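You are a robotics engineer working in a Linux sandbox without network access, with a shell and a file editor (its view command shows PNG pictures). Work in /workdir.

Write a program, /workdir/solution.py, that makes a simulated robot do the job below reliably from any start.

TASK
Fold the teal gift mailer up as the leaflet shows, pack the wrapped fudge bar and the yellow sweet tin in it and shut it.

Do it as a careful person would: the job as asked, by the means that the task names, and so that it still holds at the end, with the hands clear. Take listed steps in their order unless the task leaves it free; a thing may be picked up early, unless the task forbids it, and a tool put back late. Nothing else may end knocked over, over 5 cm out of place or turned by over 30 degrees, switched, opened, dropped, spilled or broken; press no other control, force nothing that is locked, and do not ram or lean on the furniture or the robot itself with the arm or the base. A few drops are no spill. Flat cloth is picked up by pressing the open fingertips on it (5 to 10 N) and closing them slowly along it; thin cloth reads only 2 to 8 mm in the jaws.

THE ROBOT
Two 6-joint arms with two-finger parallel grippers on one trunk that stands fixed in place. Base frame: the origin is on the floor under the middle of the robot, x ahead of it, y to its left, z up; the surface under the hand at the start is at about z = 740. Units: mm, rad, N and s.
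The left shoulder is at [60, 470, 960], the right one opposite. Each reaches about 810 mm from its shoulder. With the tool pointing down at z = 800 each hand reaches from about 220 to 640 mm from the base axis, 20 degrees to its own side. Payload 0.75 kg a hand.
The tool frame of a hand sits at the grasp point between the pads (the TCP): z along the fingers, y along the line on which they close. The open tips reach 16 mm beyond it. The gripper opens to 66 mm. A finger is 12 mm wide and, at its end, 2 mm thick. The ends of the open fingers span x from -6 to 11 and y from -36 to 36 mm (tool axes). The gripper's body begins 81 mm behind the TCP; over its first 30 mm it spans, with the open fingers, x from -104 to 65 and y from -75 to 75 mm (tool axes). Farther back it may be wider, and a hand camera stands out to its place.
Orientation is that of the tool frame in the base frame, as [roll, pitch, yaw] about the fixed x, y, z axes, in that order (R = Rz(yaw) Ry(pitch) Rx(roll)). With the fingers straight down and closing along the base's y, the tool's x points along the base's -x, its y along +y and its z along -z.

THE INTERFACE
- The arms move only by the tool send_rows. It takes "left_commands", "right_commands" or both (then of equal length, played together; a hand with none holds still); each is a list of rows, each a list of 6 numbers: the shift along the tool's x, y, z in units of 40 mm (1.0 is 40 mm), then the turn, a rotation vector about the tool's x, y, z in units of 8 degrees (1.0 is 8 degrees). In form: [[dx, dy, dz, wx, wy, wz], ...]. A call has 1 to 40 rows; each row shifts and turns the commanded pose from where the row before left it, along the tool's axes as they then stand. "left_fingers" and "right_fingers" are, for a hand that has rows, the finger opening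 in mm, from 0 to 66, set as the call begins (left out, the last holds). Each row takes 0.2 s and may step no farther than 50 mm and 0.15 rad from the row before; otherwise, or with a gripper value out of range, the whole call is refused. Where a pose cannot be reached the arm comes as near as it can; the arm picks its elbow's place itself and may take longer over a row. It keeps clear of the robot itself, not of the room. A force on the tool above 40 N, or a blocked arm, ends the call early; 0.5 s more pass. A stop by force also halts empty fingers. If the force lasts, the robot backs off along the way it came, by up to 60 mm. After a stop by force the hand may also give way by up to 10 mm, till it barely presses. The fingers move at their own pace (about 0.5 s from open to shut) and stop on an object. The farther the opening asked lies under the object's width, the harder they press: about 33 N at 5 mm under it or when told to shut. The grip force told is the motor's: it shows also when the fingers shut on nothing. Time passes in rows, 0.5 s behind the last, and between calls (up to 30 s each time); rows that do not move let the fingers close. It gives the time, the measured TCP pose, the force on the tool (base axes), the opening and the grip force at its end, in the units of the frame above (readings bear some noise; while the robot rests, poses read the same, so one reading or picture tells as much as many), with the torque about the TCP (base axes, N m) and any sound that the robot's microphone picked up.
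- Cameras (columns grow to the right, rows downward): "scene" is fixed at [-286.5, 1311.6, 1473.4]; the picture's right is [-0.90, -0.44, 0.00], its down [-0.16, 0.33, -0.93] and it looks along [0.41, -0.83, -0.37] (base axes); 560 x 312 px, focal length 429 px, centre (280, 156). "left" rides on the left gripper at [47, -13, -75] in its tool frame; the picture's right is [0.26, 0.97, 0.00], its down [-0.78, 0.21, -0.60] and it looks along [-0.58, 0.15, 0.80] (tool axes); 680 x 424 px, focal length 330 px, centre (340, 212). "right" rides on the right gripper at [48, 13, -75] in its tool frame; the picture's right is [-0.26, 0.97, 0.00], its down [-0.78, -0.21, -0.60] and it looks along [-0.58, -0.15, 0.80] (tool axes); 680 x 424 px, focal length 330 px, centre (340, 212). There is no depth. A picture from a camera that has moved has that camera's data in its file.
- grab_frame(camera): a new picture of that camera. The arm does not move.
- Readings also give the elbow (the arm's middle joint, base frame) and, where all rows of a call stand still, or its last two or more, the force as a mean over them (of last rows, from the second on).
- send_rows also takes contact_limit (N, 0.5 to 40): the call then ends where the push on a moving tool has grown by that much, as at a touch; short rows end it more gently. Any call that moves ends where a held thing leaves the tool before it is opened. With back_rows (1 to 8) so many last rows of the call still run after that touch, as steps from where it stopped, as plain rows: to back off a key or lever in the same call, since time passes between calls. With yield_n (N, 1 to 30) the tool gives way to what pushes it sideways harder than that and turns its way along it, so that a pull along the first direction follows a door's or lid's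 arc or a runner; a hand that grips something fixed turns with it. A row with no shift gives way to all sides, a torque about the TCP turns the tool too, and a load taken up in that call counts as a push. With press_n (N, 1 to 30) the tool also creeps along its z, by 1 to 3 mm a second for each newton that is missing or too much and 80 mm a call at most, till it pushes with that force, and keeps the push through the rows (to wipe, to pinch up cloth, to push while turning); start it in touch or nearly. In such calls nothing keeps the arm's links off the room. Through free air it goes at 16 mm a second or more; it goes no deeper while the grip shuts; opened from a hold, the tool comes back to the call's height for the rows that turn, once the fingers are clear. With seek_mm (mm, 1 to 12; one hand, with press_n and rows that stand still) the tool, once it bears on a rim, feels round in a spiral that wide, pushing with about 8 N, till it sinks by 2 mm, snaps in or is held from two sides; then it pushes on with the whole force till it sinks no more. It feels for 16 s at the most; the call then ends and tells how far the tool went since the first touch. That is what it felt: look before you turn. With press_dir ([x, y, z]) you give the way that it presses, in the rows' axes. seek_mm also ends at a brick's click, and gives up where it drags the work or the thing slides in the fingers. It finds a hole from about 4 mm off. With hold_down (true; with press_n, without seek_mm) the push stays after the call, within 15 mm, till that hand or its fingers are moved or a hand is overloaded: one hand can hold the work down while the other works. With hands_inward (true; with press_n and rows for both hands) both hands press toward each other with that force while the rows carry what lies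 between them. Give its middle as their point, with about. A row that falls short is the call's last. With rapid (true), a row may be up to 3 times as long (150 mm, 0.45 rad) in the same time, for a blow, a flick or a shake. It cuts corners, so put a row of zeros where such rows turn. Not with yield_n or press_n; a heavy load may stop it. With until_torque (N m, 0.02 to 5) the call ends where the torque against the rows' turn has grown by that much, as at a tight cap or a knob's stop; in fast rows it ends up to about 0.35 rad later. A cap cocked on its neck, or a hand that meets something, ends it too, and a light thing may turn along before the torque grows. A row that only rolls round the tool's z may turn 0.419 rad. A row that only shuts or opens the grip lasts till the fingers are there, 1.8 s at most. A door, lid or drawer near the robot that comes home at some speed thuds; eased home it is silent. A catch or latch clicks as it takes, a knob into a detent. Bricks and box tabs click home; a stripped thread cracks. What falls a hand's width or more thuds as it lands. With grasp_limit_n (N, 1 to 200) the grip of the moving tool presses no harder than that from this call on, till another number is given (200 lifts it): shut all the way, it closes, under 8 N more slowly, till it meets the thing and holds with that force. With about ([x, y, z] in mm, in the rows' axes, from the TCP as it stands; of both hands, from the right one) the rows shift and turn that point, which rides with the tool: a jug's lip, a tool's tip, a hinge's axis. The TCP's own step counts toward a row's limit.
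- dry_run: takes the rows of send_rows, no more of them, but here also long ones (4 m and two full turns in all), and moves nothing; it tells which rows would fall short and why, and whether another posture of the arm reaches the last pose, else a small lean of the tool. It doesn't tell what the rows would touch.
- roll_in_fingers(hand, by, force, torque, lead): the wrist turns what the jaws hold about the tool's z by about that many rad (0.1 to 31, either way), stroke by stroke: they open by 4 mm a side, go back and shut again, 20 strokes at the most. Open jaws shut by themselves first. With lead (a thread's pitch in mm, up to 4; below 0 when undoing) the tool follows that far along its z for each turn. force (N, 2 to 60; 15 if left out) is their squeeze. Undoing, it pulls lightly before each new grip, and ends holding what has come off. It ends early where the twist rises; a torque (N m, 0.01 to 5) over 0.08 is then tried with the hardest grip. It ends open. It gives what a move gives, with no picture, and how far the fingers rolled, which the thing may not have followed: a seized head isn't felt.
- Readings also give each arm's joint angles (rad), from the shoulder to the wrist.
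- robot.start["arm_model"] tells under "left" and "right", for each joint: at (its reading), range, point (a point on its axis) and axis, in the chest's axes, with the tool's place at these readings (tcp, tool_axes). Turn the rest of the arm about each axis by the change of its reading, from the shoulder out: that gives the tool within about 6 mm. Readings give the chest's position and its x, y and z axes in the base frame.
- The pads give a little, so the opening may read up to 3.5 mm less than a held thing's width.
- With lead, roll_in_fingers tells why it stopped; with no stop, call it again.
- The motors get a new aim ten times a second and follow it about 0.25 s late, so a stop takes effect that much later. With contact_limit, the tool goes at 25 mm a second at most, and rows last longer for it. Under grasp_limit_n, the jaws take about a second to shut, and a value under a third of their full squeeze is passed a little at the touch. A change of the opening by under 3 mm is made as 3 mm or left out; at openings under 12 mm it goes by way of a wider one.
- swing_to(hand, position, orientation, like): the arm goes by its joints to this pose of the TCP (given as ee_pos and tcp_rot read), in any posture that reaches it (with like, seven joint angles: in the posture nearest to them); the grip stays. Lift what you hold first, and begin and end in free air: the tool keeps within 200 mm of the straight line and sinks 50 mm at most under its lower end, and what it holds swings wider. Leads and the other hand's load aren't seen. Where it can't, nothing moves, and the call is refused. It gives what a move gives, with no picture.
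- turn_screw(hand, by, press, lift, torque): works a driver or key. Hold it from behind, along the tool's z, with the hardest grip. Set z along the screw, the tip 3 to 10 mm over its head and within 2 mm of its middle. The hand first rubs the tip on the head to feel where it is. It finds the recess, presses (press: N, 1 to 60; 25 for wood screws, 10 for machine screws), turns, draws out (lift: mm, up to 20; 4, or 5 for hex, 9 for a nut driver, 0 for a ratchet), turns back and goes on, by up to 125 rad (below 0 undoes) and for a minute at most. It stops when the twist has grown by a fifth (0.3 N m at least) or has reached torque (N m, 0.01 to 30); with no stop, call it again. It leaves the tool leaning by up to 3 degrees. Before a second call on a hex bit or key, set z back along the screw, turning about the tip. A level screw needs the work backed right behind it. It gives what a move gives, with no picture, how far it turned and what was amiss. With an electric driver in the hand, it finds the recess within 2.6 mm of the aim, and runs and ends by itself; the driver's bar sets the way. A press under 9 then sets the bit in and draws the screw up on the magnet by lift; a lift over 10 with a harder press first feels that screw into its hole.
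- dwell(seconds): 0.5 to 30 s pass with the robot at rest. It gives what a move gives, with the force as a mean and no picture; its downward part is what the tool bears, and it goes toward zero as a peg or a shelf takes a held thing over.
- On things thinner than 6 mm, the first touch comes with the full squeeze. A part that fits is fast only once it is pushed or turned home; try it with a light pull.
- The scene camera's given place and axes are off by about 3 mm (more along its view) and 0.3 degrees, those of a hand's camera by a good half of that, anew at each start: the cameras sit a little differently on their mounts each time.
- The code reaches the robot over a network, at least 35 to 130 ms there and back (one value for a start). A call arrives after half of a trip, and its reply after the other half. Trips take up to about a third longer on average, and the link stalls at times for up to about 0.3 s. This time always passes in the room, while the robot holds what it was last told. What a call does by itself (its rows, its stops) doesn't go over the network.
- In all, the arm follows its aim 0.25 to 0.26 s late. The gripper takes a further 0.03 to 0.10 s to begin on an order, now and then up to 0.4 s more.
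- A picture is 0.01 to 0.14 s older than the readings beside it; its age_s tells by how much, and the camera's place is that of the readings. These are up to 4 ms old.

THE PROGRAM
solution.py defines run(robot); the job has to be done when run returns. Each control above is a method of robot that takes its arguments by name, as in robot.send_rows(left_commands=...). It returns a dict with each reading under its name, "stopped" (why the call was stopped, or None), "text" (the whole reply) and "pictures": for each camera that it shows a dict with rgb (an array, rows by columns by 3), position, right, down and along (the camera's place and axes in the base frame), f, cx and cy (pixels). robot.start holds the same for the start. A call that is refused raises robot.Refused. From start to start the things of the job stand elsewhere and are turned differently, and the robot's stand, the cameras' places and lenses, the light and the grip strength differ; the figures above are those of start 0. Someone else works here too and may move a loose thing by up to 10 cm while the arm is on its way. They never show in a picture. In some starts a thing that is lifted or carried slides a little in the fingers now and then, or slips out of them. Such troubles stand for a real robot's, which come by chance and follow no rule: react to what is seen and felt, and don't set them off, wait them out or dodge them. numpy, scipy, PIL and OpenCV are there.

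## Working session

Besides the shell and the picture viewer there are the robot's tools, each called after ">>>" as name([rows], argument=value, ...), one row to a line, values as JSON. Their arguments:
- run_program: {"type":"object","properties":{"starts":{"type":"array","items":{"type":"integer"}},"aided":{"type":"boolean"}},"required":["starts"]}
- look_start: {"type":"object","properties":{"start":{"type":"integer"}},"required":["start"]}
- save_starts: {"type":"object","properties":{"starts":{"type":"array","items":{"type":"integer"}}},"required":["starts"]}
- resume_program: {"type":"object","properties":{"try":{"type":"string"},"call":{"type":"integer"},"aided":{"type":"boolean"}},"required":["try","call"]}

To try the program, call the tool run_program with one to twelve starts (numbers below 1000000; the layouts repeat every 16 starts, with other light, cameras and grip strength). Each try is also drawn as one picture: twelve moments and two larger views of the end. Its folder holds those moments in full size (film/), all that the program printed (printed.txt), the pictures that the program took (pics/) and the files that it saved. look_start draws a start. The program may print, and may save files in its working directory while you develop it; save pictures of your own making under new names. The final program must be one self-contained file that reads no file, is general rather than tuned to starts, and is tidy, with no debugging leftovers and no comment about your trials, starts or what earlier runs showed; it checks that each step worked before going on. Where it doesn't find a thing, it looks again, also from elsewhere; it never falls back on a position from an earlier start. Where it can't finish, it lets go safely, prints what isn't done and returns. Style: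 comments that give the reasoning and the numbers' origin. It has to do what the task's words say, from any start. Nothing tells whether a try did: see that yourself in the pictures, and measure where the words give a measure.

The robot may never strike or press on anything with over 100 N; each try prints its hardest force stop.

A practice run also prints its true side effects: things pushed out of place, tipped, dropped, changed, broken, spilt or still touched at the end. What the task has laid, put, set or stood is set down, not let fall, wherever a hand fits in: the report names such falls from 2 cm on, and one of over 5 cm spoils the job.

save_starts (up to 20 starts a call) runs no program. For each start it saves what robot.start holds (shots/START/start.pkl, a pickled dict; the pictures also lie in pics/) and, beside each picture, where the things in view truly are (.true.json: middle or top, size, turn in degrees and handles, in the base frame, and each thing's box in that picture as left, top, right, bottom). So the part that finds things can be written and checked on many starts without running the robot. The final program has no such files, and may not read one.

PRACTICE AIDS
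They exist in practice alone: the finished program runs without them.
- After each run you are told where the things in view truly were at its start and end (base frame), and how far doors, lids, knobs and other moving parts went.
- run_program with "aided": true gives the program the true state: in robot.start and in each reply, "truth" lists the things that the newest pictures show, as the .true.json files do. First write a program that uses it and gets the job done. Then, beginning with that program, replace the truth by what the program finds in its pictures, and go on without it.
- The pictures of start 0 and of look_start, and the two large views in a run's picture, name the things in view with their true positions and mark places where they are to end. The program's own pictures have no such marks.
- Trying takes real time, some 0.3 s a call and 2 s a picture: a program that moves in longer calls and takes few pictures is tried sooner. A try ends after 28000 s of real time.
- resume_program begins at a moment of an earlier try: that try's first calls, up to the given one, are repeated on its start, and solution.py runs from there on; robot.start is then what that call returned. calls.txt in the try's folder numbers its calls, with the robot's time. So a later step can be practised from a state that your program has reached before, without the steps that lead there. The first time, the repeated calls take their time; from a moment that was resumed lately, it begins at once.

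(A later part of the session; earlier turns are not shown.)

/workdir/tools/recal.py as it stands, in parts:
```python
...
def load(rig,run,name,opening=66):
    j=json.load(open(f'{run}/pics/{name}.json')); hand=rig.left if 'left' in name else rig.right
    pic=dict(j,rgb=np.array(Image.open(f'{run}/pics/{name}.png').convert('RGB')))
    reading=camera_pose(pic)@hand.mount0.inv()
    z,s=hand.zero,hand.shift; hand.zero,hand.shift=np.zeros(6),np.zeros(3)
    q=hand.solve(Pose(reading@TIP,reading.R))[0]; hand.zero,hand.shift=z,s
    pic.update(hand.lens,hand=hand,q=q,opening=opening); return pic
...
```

>>> resume_program(try="065_start102", call=533, aided=true)

```text
start 102: the program ran to its end; ended at 1250 s after 41 calls; force stops 0; side effects: none; picture: runs/070_start102/film.png
truly, at the start (base frame, mm): teal gift mailer middle [368.0, -170.0, 741.0], turned -88.0 degrees; wrapped fudge bar middle [337.0, 178.0, 749.0], turned -28.0 degrees; teal gift mailer inside top [372.0, -170.0, 743.0], turned -88.0 degrees; yellow sweet tin middle [469.0, 84.0, 749.0], turned 2.0 degrees; teal gift mailer right back ear middle [454.0, -277.0, 741.0], turned to 0.0 degrees (shut 90.0, open 0.0); teal gift mailer right outer wall middle [372.0, -289.0, 741.0], turned to -0.0 degrees (shut 90.0, open 0.0); teal gift mailer right wall top middle [373.0, -323.0, 741.0], turned to 0.0 degrees (shut 90.0, open 0.0); teal gift mailer right inner wall middle [373.0, -356.0, 741.0], turned to 0.0 degrees (shut 90.0, open 0.0); teal gift mailer right lid wing middle [538.0, -265.0, 741.0], turned to 0.0 degrees (shut 90.0, open 0.0); teal gift mailer back wall middle [453.0, -168.0, 741.0], turned to -0.0 degrees (shut 90.0, open 0.0); teal gift mailer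 right front ear middle [289.0, -281.0, 741.0], turned to -0.0 degrees (shut 90.0, open 0.0); teal gift mailer lid middle [535.0, -166.0, 741.0], turned to -0.0 degrees (shut 90.0, open 0.0); teal gift mailer front wall middle [285.0, -173.0, 741.0], turned to 0.0 degrees (shut 90.0, open 0.0); leaflet middle [525.0, -539.0, 873.0], turned -96.0 degrees; teal gift mailer tuck flap middle [613.0, -164.0, 741.0], turned to -0.0 degrees (shut 90.0, open 0.0); teal gift mailer left back ear middle [448.0, -60.0, 741.0], turned to 0.0 degrees (shut 90.0, open 0.0)
truly, at the end (base frame, mm): teal gift mailer middle [368.0, 90.0, 741.0], turned -97.0 degrees; wrapped fudge bar middle [346.0, 108.0, 752.0], turned -97.0 degrees; teal gift mailer inside top [372.0, 90.0, 743.0], turned -97.0 degrees; yellow sweet tin middle [388.0, 65.0, 752.0], turned -98.0 degrees; teal gift mailer tuck flap middle [393.0, 87.0, 914.0], turned to 72.4 degrees (shut 90.0, open 0.0); teal gift mailer right lid wing middle [388.0, 10.0, 854.0], turned to 91.1 degrees (shut 90.0, open 0.0); teal gift mailer front wall middle [314.0, 97.0, 772.0], turned to 89.6 degrees (shut 90.0, open 0.0); teal gift mailer right wall top middle [357.0, 6.0, 803.0], turned to 89.7 degrees (shut 90.0, open 0.0); teal gift mailer lid middle [420.0, 84.0, 854.0], turned to 0.8 degrees (shut 90.0, open 0.0); teal gift mailer left lid wing middle [408.0, 165.0, 854.0], turned to 85.5 degrees (shut 90.0, open 0.0); teal gift mailer right inner wall middle [358.0, 9.0, 773.0], turned to 89.7 degrees (shut 90.0, open 0.0); teal gift mailer right outer wall middle [357.0, 2.0, 772.0], turned to 89.5 degrees (shut 90.0, open 0.0); teal gift mailer left wall top middle [378.0, 175.0, 803.0], turned to 89.7 degrees (shut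 90.0, open 0.0); teal gift mailer left inner wall middle [378.0, 171.0, 773.0], turned to 89.7 degrees (shut 90.0, open 0.0); teal gift mailer left outer wall middle [379.0, 178.0, 772.0], turned to 89.5 degrees (shut 90.0, open 0.0); teal gift mailer back wall middle [421.0, 84.0, 772.0], turned to 90.1 degrees (shut 90.0, open 0.0)
truly, parts that move: teal gift mailer right back ear turns from 90 (shut) to 0 (open) degrees: 0 at the start, -35.3 to 156.9 on the way, 89.5 at the end; teal gift mailer right outer wall turns from 90 (shut) to 0 (open) degrees: -0 at the start, -0 to 90.4 on the way, 89.5 at the end; teal gift mailer right wall top turns from 90 (shut) to 0 (open) degrees: 0 at the start, 0 to 98.8 on the way, 89.7 at the end; teal gift mailer right inner wall turns from 90 (shut) to 0 (open) degrees: 0 at the start, -0.1 to 115.8 on the way, 89.7 at the end; teal gift mailer right lid wing turns from 90 (shut) to 0 (open) degrees: 0 at the start, -1.3 to 172 on the way, 91.1 at the end; teal gift mailer back wall turns from 90 (shut) to 0 (open) degrees: -0 at the start, -0 to 150.8 on the way, 90.1 at the end; teal gift mailer right front ear turns from 90 (shut) to 0 (open) degrees: -0 at the start, -46.2 to 156.6 on the way, 89.5 at the end; teal gift mailer lid turns from 90 (shut) to 0 (open) degrees: -0 at the start, -56.1 to 11.8 on the way, 0.8 at the end
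tries 0 trouble 0
```

```bash
cd /workdir; cat runs/070_start102/log.txt
```

```text
534 fold_wing.travel:4 l[106 141 127] e[ 0 -4  3] | BW 90 LID 2 TF 74 lT 90 lBE 90 lW -1 rO 90 rT 90 rI 90 rFE 90 rBE 90 | 372,88,-6 tilt 1
535 fold_wing.place:5 l[104 109 124] e[-3 -3  0] |  | 372,88,-6 tilt 2
536 fold_wing.place:5 l[105 110 123] e[-1 -3 -1] |  | 372,88,-6 tilt 2
537 fold_wing.place:5 l[107 111 124] e[ 0 -1  0] |  | 372,88,-6 tilt 2
538 fold_wing:9 l[ 74 115 122] e[2 1 1] | lW 13 | 368,89,-4 tilt 2
   nominal 15 [ 72. 112. 121.] other [ 44. -46. 123.]
539 fold_wing:9 l[ 64 113 122] e[6 7 2] | lO 90 lW 23 | 367,89,-4 tilt 2
   nominal 35 [ 60. 107. 121.] other [ 43. -46. 123.]
540 fold_wing:9 l[ 50  97 120] e[5 6 1] | lI 90 lW 60 | 367,89,-3 tilt 2
   nominal 55 [ 51.  98. 120.] other [ 43. -46. 122.]
541 fold_wing:9 l[ 45  87 119] e[5 6 1] | lW 80 | 367,89,-3 tilt 2
   nominal 75 [ 46.  86. 120.] other [ 43. -47. 122.]
542 fold_wing:9 l[ 41  68 118] e[1 5 0] | lW 110 | 367,89,-4 tilt 2
   nominal 100 [ 45.  70. 120.] other [ 43. -47. 122.]
543 fold_wing:9 l[ 51  54 120] e[0 4 0] | lW 132 | 370,88,-5 tilt 2
   nominal 128 [ 52.  54. 120.] other [ 45. -48. 123.]
544 fold_wing:11 o5.2 l[ 48  51 120] e[-2 -1  0] | LID 1 lW 172 | 373,88,-5 tilt 2
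545 drop_lid:6 l[ 49  53 121] e[-1  2  1] | lW 128 | 373,88,-6 tilt 2
546 drop_lid:7 l[ 50 145 121] e[0 0 1] | lW 91 | 373,88,-6 tilt 2
547 attempt.travel:4 l[-127   52  240] e[3 1 3] | FW 90 | 373,88,-6 tilt 2
548 seen 1 0.000 x 372(+4) y 88(-2) yaw -6(-0) lW 91(-0)
550 experiment.place:6 o25.9 l[ 21  38 176] e[3 0 3] | lW 127 | 373,88,-6 tilt 2
551 experiment.place:6 o25.5 l[ 21  38 175] e[ 3 -1  2] | lW 128 | 373,88,-6 tilt 2
552 experiment.place:6 o25.5 l[ 20  37 175] e[ 2 -1  1] |  | 373,88,-6 tilt 2
553 experiment.place:6 o25.9 l[ 18  38 174] e[0 0 0] | lW 125 | 373,88,-6 tilt 2
554 experiment.pinch:7 o1.8 l[ 18  38 175] e[0 0 1] | LID 3 TF 72 lW 91 | 372,87,-6 tilt 1
555 drop_lid:6 r[ 46 -50 124] e[0 1 4] |  | 369,90,-6
556 drop_lid:7 r[  51 -144  120] e[1 1 0] |  | 369,90,-6
557 attempt.travel:4 r[  43 -192  207] e[ 2 -2  0] | lFE 90 | 369,90,-6
558 seen 1 0.001 x 366(-0) y 93(+2) yaw -6(+0) lFE 83(-7)
mark held 558
560 fold_wing.place:5 r[ 104 -111  125] e[0 2 1] |  | 369,90,-6
561 fold_wing.place:5 r[ 103 -111  125] e[-1  2  0] |  | 369,90,-6
562 fold_wing:9 r[  77 -116  121] e[ 7 -2  0] | rW 15 | 369,90,-6
   nominal 15 [  69. -112.  122.] other [ 22.  34. 173.]
563 fold_wing:9 r[  62 -110  120] e[11 -5 -1] | rW 38 | 369,90,-6
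   nominal 35 [  58. -107.  121.] other [ 22.  34. 173.]
564 fold_wing:9 r[ 46 -97 120] e[ 8 -5 -1] | rW 66 | 369,90,-7
   nominal 55 [ 49. -98. 120.] other [ 22.  34. 173.]
565 fold_wing:9 r[ 42 -86 120] e[ 6 -5 -1] | rW 82 | 369,90,-7
   nominal 75 [ 43. -86. 120.] other [ 22.  34. 173.]
566 fold_wing:9 r[ 40 -69 119] e[ 4 -4 -2] | rW 105 | 369,90,-7
   nominal 100 [ 43. -70. 119.] other [ 22.  34. 173.]
567 fold_wing:9 r[ 47 -53 119] e[ 1 -3 -2] | rW 129 | 369,90,-6
   nominal 128 [ 50. -54. 120.] other [ 22.  34. 173.]
568 fold_wing:11 o5.2 r[ 45 -51 120] e[-2  0  0] | rW 172 | 368,90,-7
569 drop_lid:6 r[ 47 -51 120] e[-1  1  0] | rW 131 | 368,90,-7
570 drop_lid:7 r[  47 -145  120] e[0 0 0] | rW 91 | 368,90,-7
571 experiment:13 o25.9 l[  2 125 177] e[-2 -1 -1] | LID 1 lW 86 | 368,90,-7
574 seen 1 0.000 x 368(+2) y 91(-1) yaw -7(+0) lFE 83(-7) rW 91(-1)
```

```bash
cd /workdir && sed -n '/mark 1/,/mark 2/p' runs/065_start102/log.txt | cut -c1-170; python3 - <<'E'
import pickle,glob
for r in ('065_start102','065_start105'):
  log=pickle.load(open(f'runs/{r}/log.pkl','rb'))[0]
  print(r)
  prev=0
  for n,name,d in log:
    if name=='send_rows' and (25<d['left_opening']<50 and d['left_grip_force']>0.5 or prev) and (n<170 or n>400):
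        print(n,round(d['t'],1),d['left_opening'],d['left_grip_force'],d['left_ee_pos'],d['left_ft_force'],(d['stopped'] or '')[:30],[(t['name'][-3:],t['centre'],t['yaw'],t.get('tilt')) for t in d.get('truth') or [] if 'fudge' in t['name']])
    if name=='send_rows': prev=25<d['left_opening']<50 and d['left_grip_force']>0.5
E
```

```text
mark 1 64
67 spot tin [470.  85.] 3 [ 3.7 -0.7] 1
67 spot fudge bar [336. 179.] -29 [ 2.  -0.7] -1
69 spot tin [470.  85.] 2 [ 4.  -0.9] 0
69 spot fudge bar [337. 179.] -28 [ 2.8 -0.8] 0
71 spot tin [471.  84.] 2 [ 4.8 -1.9] 0
71 spot fudge bar [341. 177.] -37 [ 6.1 -2.4] -9
72 pick.place:13 l[-20 351   3] e[-5  5 -2] |  | 368,-170,2
73 pick.place:13 l[-18 349   3] e[-3  3 -2] |  | 368,-170,2
74 pick.place:13 l[-16 347   4] e[ 0  0 -1] |  | 368,-170,2
75 pick.place:13 l[-16 347   4] e[ 0  1 -1] |  | 368,-170,2
76 pick:14 o37.1 l[-15 345   7] e[ 1 -1  2] |  | 368,-170,2
   STOP 77 stopped in row 3 (left hand): the held thing left the tool; the commanded pose is now the measured one
78 put_aside:6 l[-54 498  28] e[ 0  0 -1] |  | 368,-170,2
TROUBLE the fudge bar is not in the fingers
79 back_off:2 l[-53 499  28] e[1 0 0] |  | 368,-170,2
80 back_off:6 o14.0 l[-55 500  26] e[-1  2 -2] |  | 368,-170,2
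81 back_off:10 o14.0 l[-54 499 116] e[ 0  1 -2] |  | 368,-170,2
82 back_off:2 r[ -71 -210  294] e[0 0 1] |  | 368,-170,2
83 back_off:6 r[ -71 -210  294] e[0 0 2] |  | 368,-170,2
86 spot tin [471.  85.] 3 [ 4.1 -0.6] 1
86 spot fudge bar [339. 180.] -37 [ 2.3 -0.8] -1
88 spot tin [471.  83.] 3 [ 4.7 -2.1] 1
88 spot fudge bar [342. 177.] -43 [ 5.1 -3.1] -7
89 pick.place:13 l[-15 349   5] e[0 2 0] |  | 368,-170,2
90 pick.place:13 l[-14 347   4] e[ 1  1 -1] |  | 368,-170,2
91 pick.place:13 l[-15 346   5] e[0 0 0] |  | 368,-170,2
92 pick:14 o37.1 l[-15 345   5] e[ 0 -1  0] |  | 368,-170,2
   STOP 93 stopped in row 3 (left hand): the held thing left the tool; the commanded pose is now the measured one
94 put_aside:6 l[-53 494  29] e[ 1 -5  0] |  | 368,-170,2
TROUBLE the fudge bar is not in the fingers
95 back_off:2 l[-55 492  28] e[-2 -2 -1] |  | 368,-170,2
96 back_off:6 o14.0 l[-54 491  28] e[-1 -3 -1] |  | 368,-170,2
97 back_off:10 o14.0 l[-53 493 117] e[ 0 -2 -1] |  | 368,-170,2
98 back_off:2 r[ -74 -210  289] e[-1  0 -1] |  | 368,-170,2
99 back_off:6 r[ -74 -210  289] e[-1  0 -1] |  | 368,-170,2
102 spot tin [470.  85.] 2 [ 3.7 -0.7] 0
102 spot fudge bar [337. 180.] -43 [ 1.9 -0.1] 0
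104 spot tin [471.  84.] 2 [ 4.8 -1.9] 0
104 spot fudge bar [340. 178.] -50 [ 5.  -2.6] -8
105 pick.place:13 l[-16 347   5] e[0 0 0] |  | 368,-170,2
106 pick:14 o37.4 l[-15 348   5] e[1 1 0] |  | 368,-170,2
   STOP 107 stopped in row 3 (left hand): the held thing left the tool; the commanded pose is now the measured one
108 put_aside:6 l[-55 497  28] e[-1 -2 -1] |  | 368,-170,2
TROUBLE the fudge bar is not in the fingers
109 back_off:2 l[-56 496  27] e[-1 -1 -1] |  | 368,-170,2
110 back_off:6 o14.0 l[-58 496  26] e[-2 -1 -2] |  | 368,-170,2
111 back_off:10 o14.0 l[-57 496 116] e[-2 -1 -2] |  | 368,-170,2
112 back_off:2 r[ -69 -209  288] e[ 1  0 -1] |  | 368,-170,2
113 back_off:6 r[ -69 -209  288] e[ 2  0 -1] |  | 368,-170,2
116 spot tin [471.  85.] 3 [ 4.1 -0.7] 1
116 spot fudge bar [337. 184.] -50 [ 2.1 -0.1] 0
118 spot tin [471.  83.] 2 [ 4.1 -2. ] 0
TROUBLE the fudge bar is no longer where it was
119 back_off:2 l[-34 372  86] e[0 0 0] |  | 368,-170,2
120 back_off:6 l[-34 372  86] e[0 0 0] |  | 368,-170,2
121 back_off:10 l[-35 372 175] e[ 0 -1 -1] |  | 368,-170,2
122 back_off:2 r[ -70 -208  288] e[1 0 0] |  | 368,-170,2
123 back_off:6 r[ -70 -208  288] e[1 0 0] |  | 368,-170,2
126 spot tin [470.  85.] 3 [ 3.7 -0.6] 1
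126 spot fudge bar [337. 184.] -50 [ 1.8 -0.3] 0
128 spot tin [471.  83.] 3 [ 4.4 -2.1] 1
128 spot fudge bar [340. 181.] -56 [ 4.4 -3.6] -6
129 pick.place:13 l[-17 352   4] e[-1  2 -1] |  | 368,-170,2
130 pick.place:13 l[-16 351   5] e[0 0 0] |  | 368,-170,2
131 pick:14 o37.1 l[-16 349   5] e[ 1 -1  0] |  | 368,-170,2
   STOP 132 stopped in row 4 (left hand): the held thing left the tool; the commanded pose is now the measured one
133 put_aside:6 l[-54 497  29] e[ 0 -1  0] |  | 368,-170,2
TROUBLE the fudge bar is not in the fingers
134 back_off:2 l[-54 496  28] e[ 0 -1  0] |  | 368,-170,2
135 back_off:6 o14.0 l[-54 496  29] e[ 0 -1  0] |  | 368,-170,2
136 back_off:10 o14.0 l[-57 496 117] e[-3 -1 -2] |  | 368,-170,2
137 back_off:2 r[ -70 -210  291] e[ 1 -1  0] |  | 368,-170,2
138 back_off:6 r[ -70 -210  291] e[ 1 -1  0] |  | 368,-170,2
141 spot tin [471.  85.] 3 [ 4.3 -0.7] 1
141 spot fudge bar [338. 184.] -56 [ 2.4 -0. ] 0
143 spot tin [470.  84.] 3 [ 3.5 -1.7] 1
143 spot fudge bar [340. 179.] -57 [ 4.6 -5.3] -1
144 pick.place:13 l[-16 350   4] e[ 0  2 -1] |  | 368,-170,2
145 pick.place:13 l[-17 349   4] e[ 0  0 -1] |  | 368,-170,2
146 pick:14 o36.0 l[-16 349   5] e[1 0 0] |  | 368,-170,2
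147 put_aside:6 o36.0 l[-55 497  27] e[-1 -2 -2] |  | 368,-170,2
148 put_aside:8 o36.0 l[-55 497   5] e[-1 -1  0] |  | 368,-170,2
149 put_aside:9 l[-56 498   4] e[-2 -1 -1] |  | 368,-170,2
150 put_aside:10 l[-56 497  53] e[-2 -1 -2] |  | 368,-170,2
152 spot fudge bar [292. 327.] 0 [ 2.7 -1.2] -1
154 spot tin [469.  84.] 3 [ 2.7 -1.6] 1
156 spot tin [470.  83.] 3 [ 3.2 -2. ] 1
157 pick.place:13 l[112 248   7] e[ 1 -2  2] |  | 368,-170,2
158 pick.place:13 l[111 249   4] e[ 0 -1 -1] |  | 368,-170,2
159 pick.place:13 l[110 250   4] e[-1  0 -1] |  | 368,-170,2
160 pick.place:13 l[111 251   4] e[ 0  1 -1] |  | 368,-170,2
161 pick:14 o45.1 l[112 249   6] e[1 0 1] |  | 368,-170,2
162 put_aside:6 o45.1 l[-56 427  29] e[-1 -1  0] |  | 368,-170,2
163 put_aside:8 o45.1 l[-56 428   5] e[0 0 0] |  | 368,-170,2
164 put_aside:9 l[-56 428   5] e[0 0 0] |  | 368,-170,2
165 put_aside:10 l[-57 429  54] e[-1  1 -1] |  | 368,-170,2
167 spot tin [296. 259.] 0 [ 2.7 -1.3] 1
mark 2 167
065_start102
76 168.7 37.1 1.8 [344.4, 176.3, 761.7] [0.5, 0.5, -0.2]  [('bar', [339.0, 178.0, 749.0], -32.0, 0)]
77 170.8 11.9 0.1 [335.0, 211.1, 783.5] [-1.3, 0.7, 0.1] stopped in row 3 (left hand):  [('bar', [339.0, 179.0, 749.0], -36.0, 0)]
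92 192.9 37.1 2.5 [343.7, 175.9, 760.1] [0.0, -0.1, 0.6]  [('bar', [339.0, 178.0, 749.0], -38.0, 0)]
93 194.7 17.1 0.2 [336.4, 210.8, 784.0] [-1.6, 2.9, 0.1] stopped in row 3 (left hand):  [('bar', [338.0, 179.0, 749.0], -43.0, 0)]
106 215.3 37.4 3.1 [343.6, 178.4, 759.4] [-1.3, 2.0, 2.8]  [('bar', [340.0, 181.0, 749.0], -44.0, 0)]
107 217.6 7.3 0.1 [337.7, 204.4, 784.5] [-0.1, 1.1, -0.5] stopped in row 3 (left hand):  [('bar', [338.0, 183.0, 749.0], -50.0, 0)]
131 251.6 37.1 3.1 [342.4, 179.2, 759.6] [-2.4, 1.9, 0.0]  [('bar', [338.0, 183.0, 749.0], -51.0, 0)]
132 254.1 9.1 0.1 [332.2, 213.6, 784.5] [-2.3, 1.6, -0.1] stopped in row 4 (left hand):  [('bar', [338.0, 183.0, 749.0], -56.0, 0)]
146 276.0 36.0 3.5 [342.5, 178.8, 760.0] [-1.2, 2.3, 0.6]  [('bar', [338.0, 183.0, 749.0], -56.0, 0)]
147 279.0 36.0 3.1 [299.3, 327.8, 782.5] [4.2, -3.2, -4.1]  [('bar', [292.0, 327.0, 771.0], 0.0, 0)]
148 280.6 36.0 3.7 [298.7, 328.1, 760.0] [0.8, 0.1, 6.1]  [('bar', [292.0, 327.0, 749.0], 1.0, 0)]
149 282.0 66.1 0.0 [298.0, 328.5, 758.8] [-1.1, 0.5, 2.7]  [('bar', [292.0, 327.0, 749.0], 1.0, 0)]
161 300.0 45.1 14.8 [474.4, 86.1, 760.4] [5.3, -5.7, -0.4]  [('bar', [292.0, 327.0, 749.0], 1.0, 0)]
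162 303.6 45.1 15.0 [300.6, 258.9, 783.9] [4.3, -4.4, -4.2]  [('bar', [292.0, 327.0, 749.0], 1.0, 0)]
163 305.2 45.1 14.8 [300.6, 259.5, 760.3] [-0.1, -1.2, 7.3]  [('bar', [292.0, 327.0, 749.0], 1.0, 0)]
164 306.6 66.1 0.2 [301.0, 259.4, 759.9] [-0.6, -0.9, 2.1]  [('bar', [292.0, 327.0, 749.0], 1.0, 0)]
444 978.5 38.1 1.3 [400.3, 42.4, 789.6] [-4.6, 9.0, 4.3]  [('bar', [292.0, 327.0, 749.0], 1.0, 0)]
445 979.8 28.7 0.8 [399.9, 47.3, 789.7] [8.3, -11.5, -2.8]  [('bar', [292.0, 327.0, 749.0], 1.0, 0)]
446 981.5 17.8 28.3 [399.2, 53.3, 790.1] [-1.0, 1.1, 0.8] stopped in row 1 (left hand):  [('bar', [292.0, 327.0, 749.0], 1.0, 0)]
484 1069.4 45.1 14.5 [300.4, 261.5, 761.4] [2.0, -2.4, 0.5]  [('bar', [292.0, 327.0, 749.0], 1.0, 0)]
485 1074.2 45.1 14.6 [383.4, 61.7, 849.1] [-5.7, 8.1, 1.4]  [('bar', [292.0, 327.0, 749.0], 1.0, 0)]
486 1075.2 45.1 14.6 [393.0, 59.1, 838.8] [-6.5, 9.4, 1.0]  [('bar', [292.0, 327.0, 749.0], 1.0, 0)]
487 1076.0 45.1 14.7 [393.3, 58.3, 839.2] [-1.3, 4.4, 1.7]  [('bar', [292.0, 327.0, 749.0], 1.0, 0)]
488 1076.8 45.1 14.7 [392.5, 58.5, 838.2] [2.8, -2.3, 0.6]  [('bar', [292.0, 327.0, 749.0], 1.0, 0)]
489 1079.0 45.1 14.6 [391.7, 58.1, 771.8] [0.7, 0.1, 2.5]  [('bar', [292.0, 327.0, 749.0], 1.0, 0)]
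490 1080.2 54.2 0.0 [390.6, 58.2, 772.2] [6.6, -9.4, -5.5]  [('bar', [292.0, 327.0, 749.0], 1.0, 0)]
503 1102.8 36.0 3.5 [287.4, 328.3, 761.9] [2.5, -1.0, 0.3]  [('bar', [293.0, 328.0, 749.0], 0.0, 0)]
504 1107.6 36.0 3.5 [351.0, 115.6, 845.7] [-6.0, 8.1, -0.1]  [('bar', [347.0, 108.0, 835.0], -94.0, 8)]
505 1108.6 36.0 3.5 [360.1, 111.8, 836.5] [-7.8, 7.3, -0.9]  [('bar', [356.0, 104.0, 825.0], -95.0, 8)]
506 1109.4 36.0 3.5 [359.2, 110.7, 836.7] [-1.4, 0.2, 0.7]  [('bar', [355.0, 103.0, 826.0], -95.0, 9)]
507 1110.2 36.0 3.7 [358.3, 110.8, 836.5] [2.0, -3.6, -2.5]  [('bar', [354.0, 103.0, 825.0], -95.0, 9)]
508 1112.4 36.0 3.8 [358.4, 111.9, 769.2] [0.5, 0.4, 2.3]  [('bar', [355.0, 104.0, 758.0], -95.0, 9)]
509 1113.6 43.8 0.1 [359.3, 110.9, 769.2] [-6.1, 7.4, 2.5]  [('bar', [354.0, 105.0, 752.0], -95.0, 0)]
563 1240.0 40.2 4.2 [364.7, 104.3, 878.6] [-0.3, -1.5, 1.0] stopped in row 5 (left hand):  [('bar', [341.0, 97.0, 752.0], -86.0, 0)]
564 1241.6 39.9 3.6 [368.9, 103.9, 872.0] [6.9, -6.0, 2.2]  [('bar', [355.0, 98.0, 752.0], -87.0, 0)]
565 1245.3 39.5 3.3 [352.9, 98.4, 852.1] [0.6, -3.1, 6.2]  [('bar', [356.0, 98.0, 752.0], -88.0, 0)]
566 1247.5 40.6 2.1 [348.5, 98.2, 842.9] [0.3, -2.2, 4.5]  [('bar', [357.0, 98.0, 752.0], -88.0, 0)]
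567 1249.3 40.2 1.7 [347.4, 98.8, 831.1] [-5.5, 6.4, 3.8]  [('bar', [361.0, 99.0, 752.0], -89.0, 0)]
568 1250.5 39.9 0.4 [348.1, 99.1, 826.4] [-5.8, 6.0, 3.9]  [('bar', [363.0, 99.0, 752.0], -90.0, 0)]
569 1253.3 47.9 0.7 [351.0, 103.7, 831.3] [-4.8, 5.2, 2.9]  [('bar', [363.0, 99.0, 752.0], -90.0, 0)]
570 1254.7 47.9 0.3 [351.1, 104.5, 831.6] [-3.7, 6.4, 7.0]  [('bar', [362.0, 99.0, 752.0], -90.0, 0)]
065_start105
44 89.3 35.6 5.8 [341.3, 176.2, 760.1] [2.5, -2.0, -0.5]  [('bar', [336.0, 175.0, 749.0], 16.0, 0)]
45 91.5 35.6 5.2 [303.7, 326.8, 783.2] [4.8, -4.2, -5.1]  [('bar', [298.0, 327.0, 772.0], -1.0, 0)]
46 93.2 35.6 5.4 [301.4, 327.8, 760.5] [-1.6, 0.1, 7.5]  [('bar', [296.0, 328.0, 749.0], -1.0, 0)]
47 94.6 65.6 0.1 [302.4, 327.6, 760.3] [2.1, -0.6, 2.7]  [('bar', [296.0, 328.0, 749.0], -1.0, 0)]
59 113.4 45.2 14.8 [527.1, 184.7, 757.5] [2.5, -1.6, -0.1]  [('bar', [296.0, 328.0, 749.0], -1.0, 0)]
60 116.9 0.0 20.9 [392.8, 230.4, 779.2] [-3.2, 2.1, 0.5] stopped in row 9 (left hand):  [('bar', [296.0, 328.0, 749.0], -1.0, 0)]
88 156.8 45.2 15.5 [444.4, 214.4, 759.2] [2.7, -2.4, 0.1]  [('bar', [296.0, 328.0, 749.0], -1.0, 0)]
89 159.1 45.2 15.4 [304.7, 258.3, 783.8] [6.7, -4.4, -5.1]  [('bar', [296.0, 328.0, 749.0], -1.0, 0)]
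90 160.9 45.2 15.0 [303.0, 258.1, 758.7] [-0.4, 1.3, 4.1]  [('bar', [296.0, 328.0, 749.0], -1.0, 0)]
91 162.3 66.0 0.1 [302.0, 258.1, 758.0] [-1.5, 3.2, 2.5]  [('bar', [296.0, 328.0, 749.0], -1.0, 0)]
430 939.8 36.0 4.2 [352.6, 314.3, 761.0] [2.4, -1.9, 0.3]  [('bar', [359.0, 314.0, 749.0], -1.0, 0)]
431 944.5 36.0 3.9 [355.4, 105.1, 844.4] [-8.0, 8.3, -0.1]  [('bar', [353.0, 98.0, 834.0], -92.0, 9)]
432 945.5 36.0 4.1 [362.3, 101.6, 835.3] [-8.0, 7.9, -0.1]  [('bar', [360.0, 95.0, 825.0], -93.0, 9)]
433 946.3 36.0 4.1 [364.7, 102.5, 834.8] [4.7, -6.5, -3.5]  [('bar', [362.0, 96.0, 825.0], -93.0, 9)]
434 947.1 36.0 3.6 [363.8, 102.7, 835.5] [8.7, -9.9, -4.6]  [('bar', [361.0, 96.0, 825.0], -93.0, 9)]
435 947.9 36.0 4.0 [363.4, 102.4, 835.6] [7.3, -9.0, -3.8]  [('bar', [361.0, 96.0, 825.0], -93.0, 9)]
436 950.1 36.0 3.9 [362.6, 104.9, 769.7] [-0.5, -1.1, 2.2]  [('bar', [360.0, 98.0, 760.0], -93.0, 9)]
437 951.4 44.0 0.3 [363.9, 105.2, 769.0] [-7.6, 8.4, 3.9]  [('bar', [359.0, 98.0, 753.0], -93.0, 1)]
496 1091.8 42.8 1.1 [382.1, 94.6, 875.6] [5.5, -6.3, 1.9]  [('bar', [362.0, 95.0, 752.0], -90.0, 0)]
497 1095.3 41.2 1.2 [365.5, 90.2, 855.5] [1.8, -2.2, 5.8]  [('bar', [368.0, 95.0, 752.0], -91.0, 0)]
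498 1097.3 41.2 0.4 [358.9, 89.7, 845.2] [3.8, -5.5, 0.8]  [('bar', [368.0, 95.0, 752.0], -91.0, 0)]
501 1103.6 48.0 0.8 [358.8, 92.6, 833.4] [-5.3, 7.1, 3.7]  [('bar', [369.0, 96.0, 752.0], -91.0, 0)]
502 1105.0 48.0 0.3 [356.8, 94.7, 830.5] [-6.3, 7.5, 3.6]  [('bar', [368.0, 98.0, 752.0], -91.0, 0)]
```

```bash
cd /workdir && ls && wc -l src/*.py && cat src/l_close.py && cat src/m_job.py
```

```text
bak
build.py
exp
m.sh
pics
runs
shots
solution.py
src
start0
tools
v
   167 src/a_base.py
   242 src/b_motion.py
   222 src/c_blank.py
   107 src/d_survey.py
   195 src/dev.py
    78 src/e_model.py
   171 src/f_route.py
   251 src/g_sight.py
   129 src/h_things.py
   340 src/k_work.py
   156 src/l_close.py
   189 src/m_job.py
  2247 total


# ---------------------------------------------------------------- packing and shutting

def across(hand, box, pitch, tilt):
    """Tool axes with the jaws across the lid's crease, pitched to the front and tilted to the hand's own side."""
    return box.pose.R @ ry(-pitch) @ rz(90 * hand.side) @ DOWN @ ry(tilt)


def from_side(hand, box, name, radius, along, tilt, off=-CARD / 2):
    """Fingers astride the lid or the tuck flap, reaching in from the hand's side."""
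    pitch = box.angles["back"] - 90 + box.angles["lid"] + (box.angles["tuck"] if name == "tuck" else 0)
    return Pose(box.on(name, radius, hand.side * along, off), across(hand, box, pitch, tilt))


def open_lid(rig, hand):
    """Bend the upright lid back by 65 degrees between loose jaws; it springs back to about 27."""
    def pose(angle):
        return from_side(hand, rig.box.folded({"lid": angle}), "lid", 80, 62, 75)

    first = rig.box.angles["lid"]
    travel(rig, {hand: backed(pose(first), 85)}, {hand: 50})
    rig.move({hand: pose(first)}, 100, free=True)
    rig.move({hand: [pose(a) for a in steps(first, -65)]}, 80, {hand: 10}, rest=1)
    rig.move({hand: [pose(a) for a in steps(-65, -35)] + [backed(pose(-35), 85)]}, 90, {hand: 50})


def pack(rig, name, edge, y, lean, gap, along):
    """Set a thing down in the mailer, lengthwise, leaning on one lower edge so that the hand clears the wall or lid.

    That edge comes to (edge, y), gap over the floor. The thing is held so far along from its middle.
    """
    hand, box, width = rig.left, rig.box, THINGS[name][0]
    grip = pick(rig, name, [Pose((-along, 0, 6), DOWN)])
    thing = box.pose @ Pose((edge, y, CARD + gap), ry(-lean)) @ Pose((np.sign(lean) * width / 2, 0, 0), rz(-90))
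    goal, back = thing @ grip, box.pose.R[:, 0]
    # 76 mm clears the walls, which are 64 high
    rig.move({hand: [hand.goal().moved(UP * 76), goal.moved(UP * 76 - back * 10)]}, 120, free=True)
    check_held(hand, name)
    rig.place({hand: goal.moved(UP * 66)}, 80)
    check_held(hand, name)
    rig.move({hand: goal}, 50, rest=1)
    rig.things[name] = thing
    loose = goal.moved(-back * np.sign(lean) * 2)
    rig.move({hand: loose}, 20, {hand: width + 8}, rest=2, grasp_limit_n=200)
    rig.move({hand: [loose.moved(UP * 30 - back * lean / 4), loose.moved(UP * 100 - back * 15)]}, 60)


def at_wing(hand, box, out, ahead=34.4):
    """Open jaws at the lid's side edge, the front fingertip so far outside the wing's crease and ahead of the lid."""
    return from_side(hand, box, "lid", 58, WING + out, 75, 33 - ahead)


def take_lid(rig, hand):
    """Pinch the lid from the side, past its wing, and stand it upright."""
    box = rig.box
    travel(rig, {hand: at_wing(hand, box, 68)}, {hand: 66})
    rig.place({hand: at_wing(hand, box, -25)}, 100, within=2)
    pinch(rig, hand, "lid")
    rig.move({hand: [at_wing(hand, box.folded({"lid": a}), -25) for a in steps(box.angles["lid"], 2)]}, 60, rest=1)
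    hand.holds = hand.goal()


def drop_lid(rig, hands):
    """Those of the hands that hold the lid let go of it and draw out sideways."""
    hands = [hand for hand in hands if hand.holds]
    for hand in hands:
        hand.holds = None
    if hands:
        rig.grip({h: 66 for h in hands}, 2)
        rig.move({h: at_wing(h, rig.box, 68) for h in hands}, 100)


def fold_tuck(rig, hand):
    """Pinch the tuck flap from the side and fold it to 145 degrees; it springs back to about 80."""
    def pose(tuck):
        return from_side(hand, rig.box.folded({"tuck": tuck}), "tuck", 36, 52, 78)

    first = rig.box.angles["tuck"]
    travel(rig, {hand: backed(pose(first), 95)}, {hand: 50})
    rig.place({hand: pose(first)}, 100, within=2)
    pinch(rig, hand, "tuck flap")
    rig.move({hand: [pose(a) for a in steps(first, 145)]}, 100)
    rig.move({hand: [pose(a) for a in steps(145, 83)]}, 120)
    rig.move({hand: [pose(83), backed(pose(83), 95)]}, 80, {hand: 30})


def fold_wing(rig, hand):
    """Push a wing round with the front finger, then pinch it flat on the lid; let go, it stands at about 95 degrees."""
    box = rig.box

    def pose(angle):
        # The wing resists with about 9 N. Unless the arm leads by that, the finger slides in to the crease and jams.
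        way = box.pose.R @ (-cosd(angle), -hand.side * sind(angle), 0)
        force = np.interp(angle, (-15, 5, 105, 125), (0, 9, 9, 4))
        return hand.loaded(at_wing(hand, box, 39 * cosd(angle), 39 * sind(angle) + 3), way * force)

    travel(rig, {hand: at_wing(hand, box, 68, -22)}, {hand: 66})
    rig.place({hand: at_wing(hand, box, 36, -22)}, 80, within=2)
    rig.move({hand: [pose(a) for a in steps(-15, 125)]}, 50)
    rig.move({hand: at_wing(hand, box, -25)}, 30, {hand: 0}, rest=4)
    if not grips_card(hand):
        raise Failed("the wing is not in the fingers")
    hand.holds = hand.goal()


def shut(rig, hand):
    """Swing the lid down while the other hand pins a side wall.

    The tuck flap passes inside the front wall only if it is folded by over 106 degrees, so from 37 to 77
    degrees of the lid the jaws go astride both and keep it at 114.
    """
    box, holder = rig.box, rig.other(hand)

    def axes(lid, pitch):
        return across(hand, box, pitch, np.interp(lid, (0, 55), (40, 0))) @ rz(180)

    def astride(lid):
        # toward the end the front finger moves up the flap, out of the front wall's way
        on_tuck, on_lid = np.interp(lid, (63, 77), (33, 20)), np.interp(lid, (63, 77), (38, 46))
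        folded = box.folded({"lid": lid, "tuck": 114})
        front, back = folded.on("tuck", on_tuck, hand.side * 15), folded.on("lid", LID - on_lid, hand.side * 15)
        span = box.pose.R.T @ (back - front)
        return Pose((front + back) / 2, axes(lid, np.degrees(np.arctan2(span[2], span[0])))), np.linalg.norm(span)

    def behind(lid, radius, pitch, opening=66):
        point = box.folded({"lid": lid}).on("lid", radius, hand.side * 15)
        return finger_at(point, axes(lid, pitch), hand.side, opening)

    hold = Pose(box.pose @ (0, holder.side * 86, 67), across(holder, box, 0, 55))
    # The rear finger brings the lid forward, pitched so that the front one passes over the tuck flap.
    lids = np.linspace(min(box.angles["lid"] - 8, 25), 35, 10)
    way = [behind(a, np.interp(a, (0, 17, 35), (88, 82, 66)), np.interp(a, (0, 17, 35), (-38, -35, -18))) for a in lids]
    travel(rig, {holder: hold.moved(UP * 40), hand: backed(way[0], 70)}, {holder: 0, hand: 66})
    press(rig, {holder: hold}, 16)
    rig.place({hand: way[0]}, 80, within=2)
    rig.move({hand: way}, 50)
    pose, opening = astride(37)
    rig.move({hand: pose}, 60, {hand: opening}, rest=2)
    # It halts on the way, so that the arm's lag does not cut the curve where the flap goes in.
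    for a, b in (37, 55), (55, 63), (63, 72), (72, 77):
        rig.move({hand: [astride(lid)[0] for lid in steps(a, b)]}, 50, rest=1)
    keys = [(77, 58, 12), (79, 62, -3), (84, 66, -8), (90, 66, -10)]
    for a, b in zip(keys, keys[1:]):
        rig.move({hand: [behind(*key, 48) for key in np.linspace(a, b, 4)[1:]]}, 50, {hand: 48}, rest=1)
    rig.move({hand: hand.loaded(behind(91, 66, -10, 48), -UP * 10)}, 30, rest=2)
    let_go(rig, [hand], 30)
    let_go(rig, [holder], 70)


def press_lid(rig, hand):
    """Press the lid's front edge down, so that the tuck flap is all the way in."""
    home = Pose(rig.box.folded({"lid": 90}).on("lid", LID - 11.5), across(hand, rig.box, 0, 0) @ rz(180))
    travel(rig, {rig.other(hand): parked(rig.other(hand)), hand: home.moved(UP * 45)}, {hand: 0})
    rig.move({hand: [home, hand.loaded(home, -UP * 14)]}, 30, rest=2)
    let_go(rig, [hand], 70)


# ---------------------------------------------------------------- the job
# The places given for the mailer are those where, by the arm model, the working hands reach all their poses.

def until(rig, what, actions, hand, expected, good, tries=5):
    """Do a step's actions and look at the outcome with a hand's camera, till the panels' angles are good."""
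    for _ in range(tries):
        ended = attempt(rig, *actions)
        if good(inspect(rig, hand, expected, likely=ended)):
            return
    raise Failed(what + " did not work")


def both(name, angle):
    return {(name, side): angle for side in (1, -1)}


def stands_at(box, goal, shift, turn):
    return box.pose.gap(goal)[0] < shift and np.degrees(box.pose.gap(goal)[1]) < turn


def to_site(rig, site, shift, turn):
    """Slide the blank to a site, unless it is within so many mm and degrees of it."""
    left, right = rig.hands
    for _ in range(10):
        yaw, flat_yet = rig.box.pose.yaw(), rig.box.angles["back"] < 15
        if stands_at(rig.box, site, shift, turn if flat_yet else 180):      # turning it takes a hand on the flat lid
            return
        if rig.box.pose.gap(site)[0] > 45 or not flat_yet:
            attempt(rig, lambda: slide(rig, flat(*site.p[:2], yaw), {right: (30 if flat_yet else -10, 0)}, 15))
        elif yaw < 0:                         # in two goes, so that each hand stays on its own side
            attempt(rig, lambda: slide(rig, flat(412, -55, 30), {left: (0, 150), right: (0, -150)}))
        else:
            attempt(rig, lambda: slide(rig, site, {left: (90, 110), right: (-90, -110)}))
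        inspect(rig, right)
    raise Failed("the blank could not be brought to its place")


def hold_at(rig, hand, goal):
    """Hold the mailer by its front wall and carry it to a goal, unless it is held there already."""
    other = rig.other(hand)
    for _ in range(5):
        for holder in rig.hands:
            if holder.holds and not (holder is hand and grips_front(hand, rig.box)):
                drop_front(rig, holder)
        if hand.holds and stands_at(rig.box, goal, 25, 8):
            return
        if not hand.holds:
            inspect(rig, hand)
            attempt(rig, lambda: take_front(rig, hand))
        if hand.holds:
            travel(rig, {other: parked(other)})
            if not attempt(rig, lambda: carry_box(rig, hand, goal)):
                hand.holds = hand.tip()
            inspect(rig, other)
    raise Failed("the mailer could not be held by its front wall")


def raise_walls(rig):
    """Leaflet step 2, with the lid toward the left hand. A flat panel is first bent, so that a finger gets under it."""
    left, right = rig.hands
    site = flat(412, -46, 76)

    def at_site():
        to_site(rig, site, 32, 10)

    inspect(rig, right)
    to_site(rig, site, 10, 5)
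    until(rig, "bending the tuck flap", [at_site, lambda: curl(rig, left, "tuck", 54.3, 32)],
          left, {"tuck": 15}, lambda a: a["tuck"] > 9, tries=7)
    until(rig, "raising the back wall", [at_site, lambda: raise_back(rig)],
          right, {"back": 52, "lid": 1}, lambda a: a["back"] > 35)
    # only at its thumb notch is the front wall narrow enough for the jaws
    until(rig, "bending the front wall",
          [lambda: to_site(rig, flat(404, -60, 76), 27, 10), lambda: curl(rig, right, "front", 52, 27)],
          right, {"front": 12}, lambda a: a["front"] > 7, tries=7)
    until(rig, "creasing the back wall", [at_site, lambda: crease_back(rig)],
          right, {"back": 86, "lid": 1, **both("back ear", -14)}, lambda a: a["back"] > 83.5)
    until(rig, "raising the front wall", [lambda: to_site(rig, site, 60, 10), lambda: raise_front(rig)],
          right, {"front": 84, **both("front ear", -13)}, lambda a: a["front"] > 75)


def fold_ears(rig):
    """Leaflet step 3. An ear that is in by 72 degrees is pushed the rest of the way by its side wall."""
    for hand, place in (rig.left, flat(405, -20, 0)), (rig.right, flat(411, 92, 0)):
        for wall in ("front", "back"):
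            ear = (wall + " ear", hand.side)
            until(rig, "folding the %s %s" % (hand.name, ear[0]),
                  [lambda: hold_at(rig, rig.other(hand), place), lambda: fold_ear(rig, hand, wall)],
                  hand, {ear: 80}, lambda a: a[ear] > 72)
    until(rig, "standing the back wall up", [lambda: stand_back(rig, rig.right)],
          rig.right, {"back": 85, "lid": 1}, lambda a: a["back"] > 77)


def fold_side(rig, hand, raising, rolling):
    """Leaflet steps 4 and 5 for one side, with the mailer at a place for each."""
    holder = rig.other(hand)
    outer, top, inner, *ears = ((name, hand.side) for name in ("outer", "top", "inner", "front ear", "back ear"))
    locked = {outer: 90, top: 87, inner: 93, "front": 89, "back": 89}

    def lock():
        if rig.box.angles["inner", holder.side] < 45:      # till one side is locked, the back wall creeps outward
            stand_back(rig, hand)
        roll_side(rig, hand)
        lock_side(rig, hand)
        press_top(rig, hand)

    until(rig, "raising the %s wall" % hand.name, [lambda: hold_at(rig, holder, raising), lambda: raise_side(rig, hand)],
          hand, {outer: 45, top: 14, inner: 2}, lambda a: a[outer] > 35)
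    # a wall whose tabs are not in their slots springs open again
    until(rig, "locking the %s wall" % hand.name, [lambda: hold_at(rig, holder, rolling), lock],
          hand, locked, lambda a: a[outer] > 83 and a[top] + a[inner] > 160)
    rig.box = rig.box.folded({**locked, **dict.fromkeys(ears, 89)})       # the ears are out of sight now


def fold_sides(rig):
    fold_side(rig, rig.right, flat(411, 92, 0), flat(390, 0, 0))
    fold_side(rig, rig.left, flat(400, -20, 0), flat(400, -20, 0))


def pack_things(rig):
    """The lid is bent back out of the hand's way; the tin goes to the back, the bar in front of it."""
    left, right = rig.hands
    until(rig, "opening the lid", [lambda: hold_at(rig, right, flat(368, 95, -6)), lambda: open_lid(rig, left)],
          left, {"lid": -27}, lambda a: a["lid"] < -20)
    if right.holds:
        drop_front(rig, right)
    inspect(rig, left)
    # The tin lies to the right and the bar is held left of its middle, so its rear finger comes down beside
    # the tin. The bar is let go 4 mm over the floor, so that nothing presses on it.
    for name, how in ("tin", (4, -24, 20, 1, 0)), ("fudge bar", (-4, 11, -9, 4, 11)):
        for _ in range(6):
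            attempt(rig, lambda: pack(rig, name, *how))
            inspect(rig, left)
            if on_floor(rig.box, find_thing(rig, name)):
                break
        else:
            raise Failed("the %s could not be packed" % name)


def shut_lid(rig):
    """Leaflet steps 6 and 7. One hand holds the lid while the other folds a flap of it."""
    left, right = rig.hands

    def hold_lid():
        if not (right.holds and grips_card(right)):
            drop_lid(rig, rig.hands)
            inspect(rig, right)
            take_lid(rig, right)
            inspect(rig, left, {"lid": 2})

    def fold_wings():
        try:
            fold_wing(rig, left)
            drop_lid(rig, [right])
            inspect(rig, right, {("wing", 1): 172})
            fold_wing(rig, right)
        finally:
            drop_lid(rig, rig.hands)

    def close():
        if rig.box.angles["lid"] < 70:        # else the tuck flap is in already
            shut(rig, left)
        press_lid(rig, left)

    until(rig, "folding the tuck flap", [hold_lid, lambda: fold_tuck(rig, left)],
          left, {"tuck": 75}, lambda a: a["tuck"] > 60)
    # from 80 degrees on, the wings' slanted edges guide them in between the side walls
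    until(rig, "folding the wings", [hold_lid, fold_wings],
          left, {("wing", 1): 103, ("wing", -1): 91, "lid": -5}, lambda a: min(a["wing", 1], a["wing", -1]) > 80)
    until(rig, "shutting the lid", [close], left, {"lid": 91, "tuck": 88}, lambda a: a["lid"] > 86)


STAGES = [("finding the blank", survey), ("making room", clear_table), ("front and back wall", raise_walls),
          ("ears", fold_ears), ("side walls", fold_sides), ("packing", pack_things), ("shutting the lid", shut_lid)]


def run(robot):
    rig, todo = Rig(robot), list(STAGES)
    try:
        while todo:
            todo[0][1](rig)
            todo.pop(0)
        print("The mailer is folded, packed and shut.")
    except (Failed, robot.Refused) as trouble:
        print("Stopped, as %s. Not done: %s." % (trouble, "; ".join(name for name, _ in todo)))
        withdraw(rig, rig.hands)
    attempt(rig, lambda: park(rig))
```

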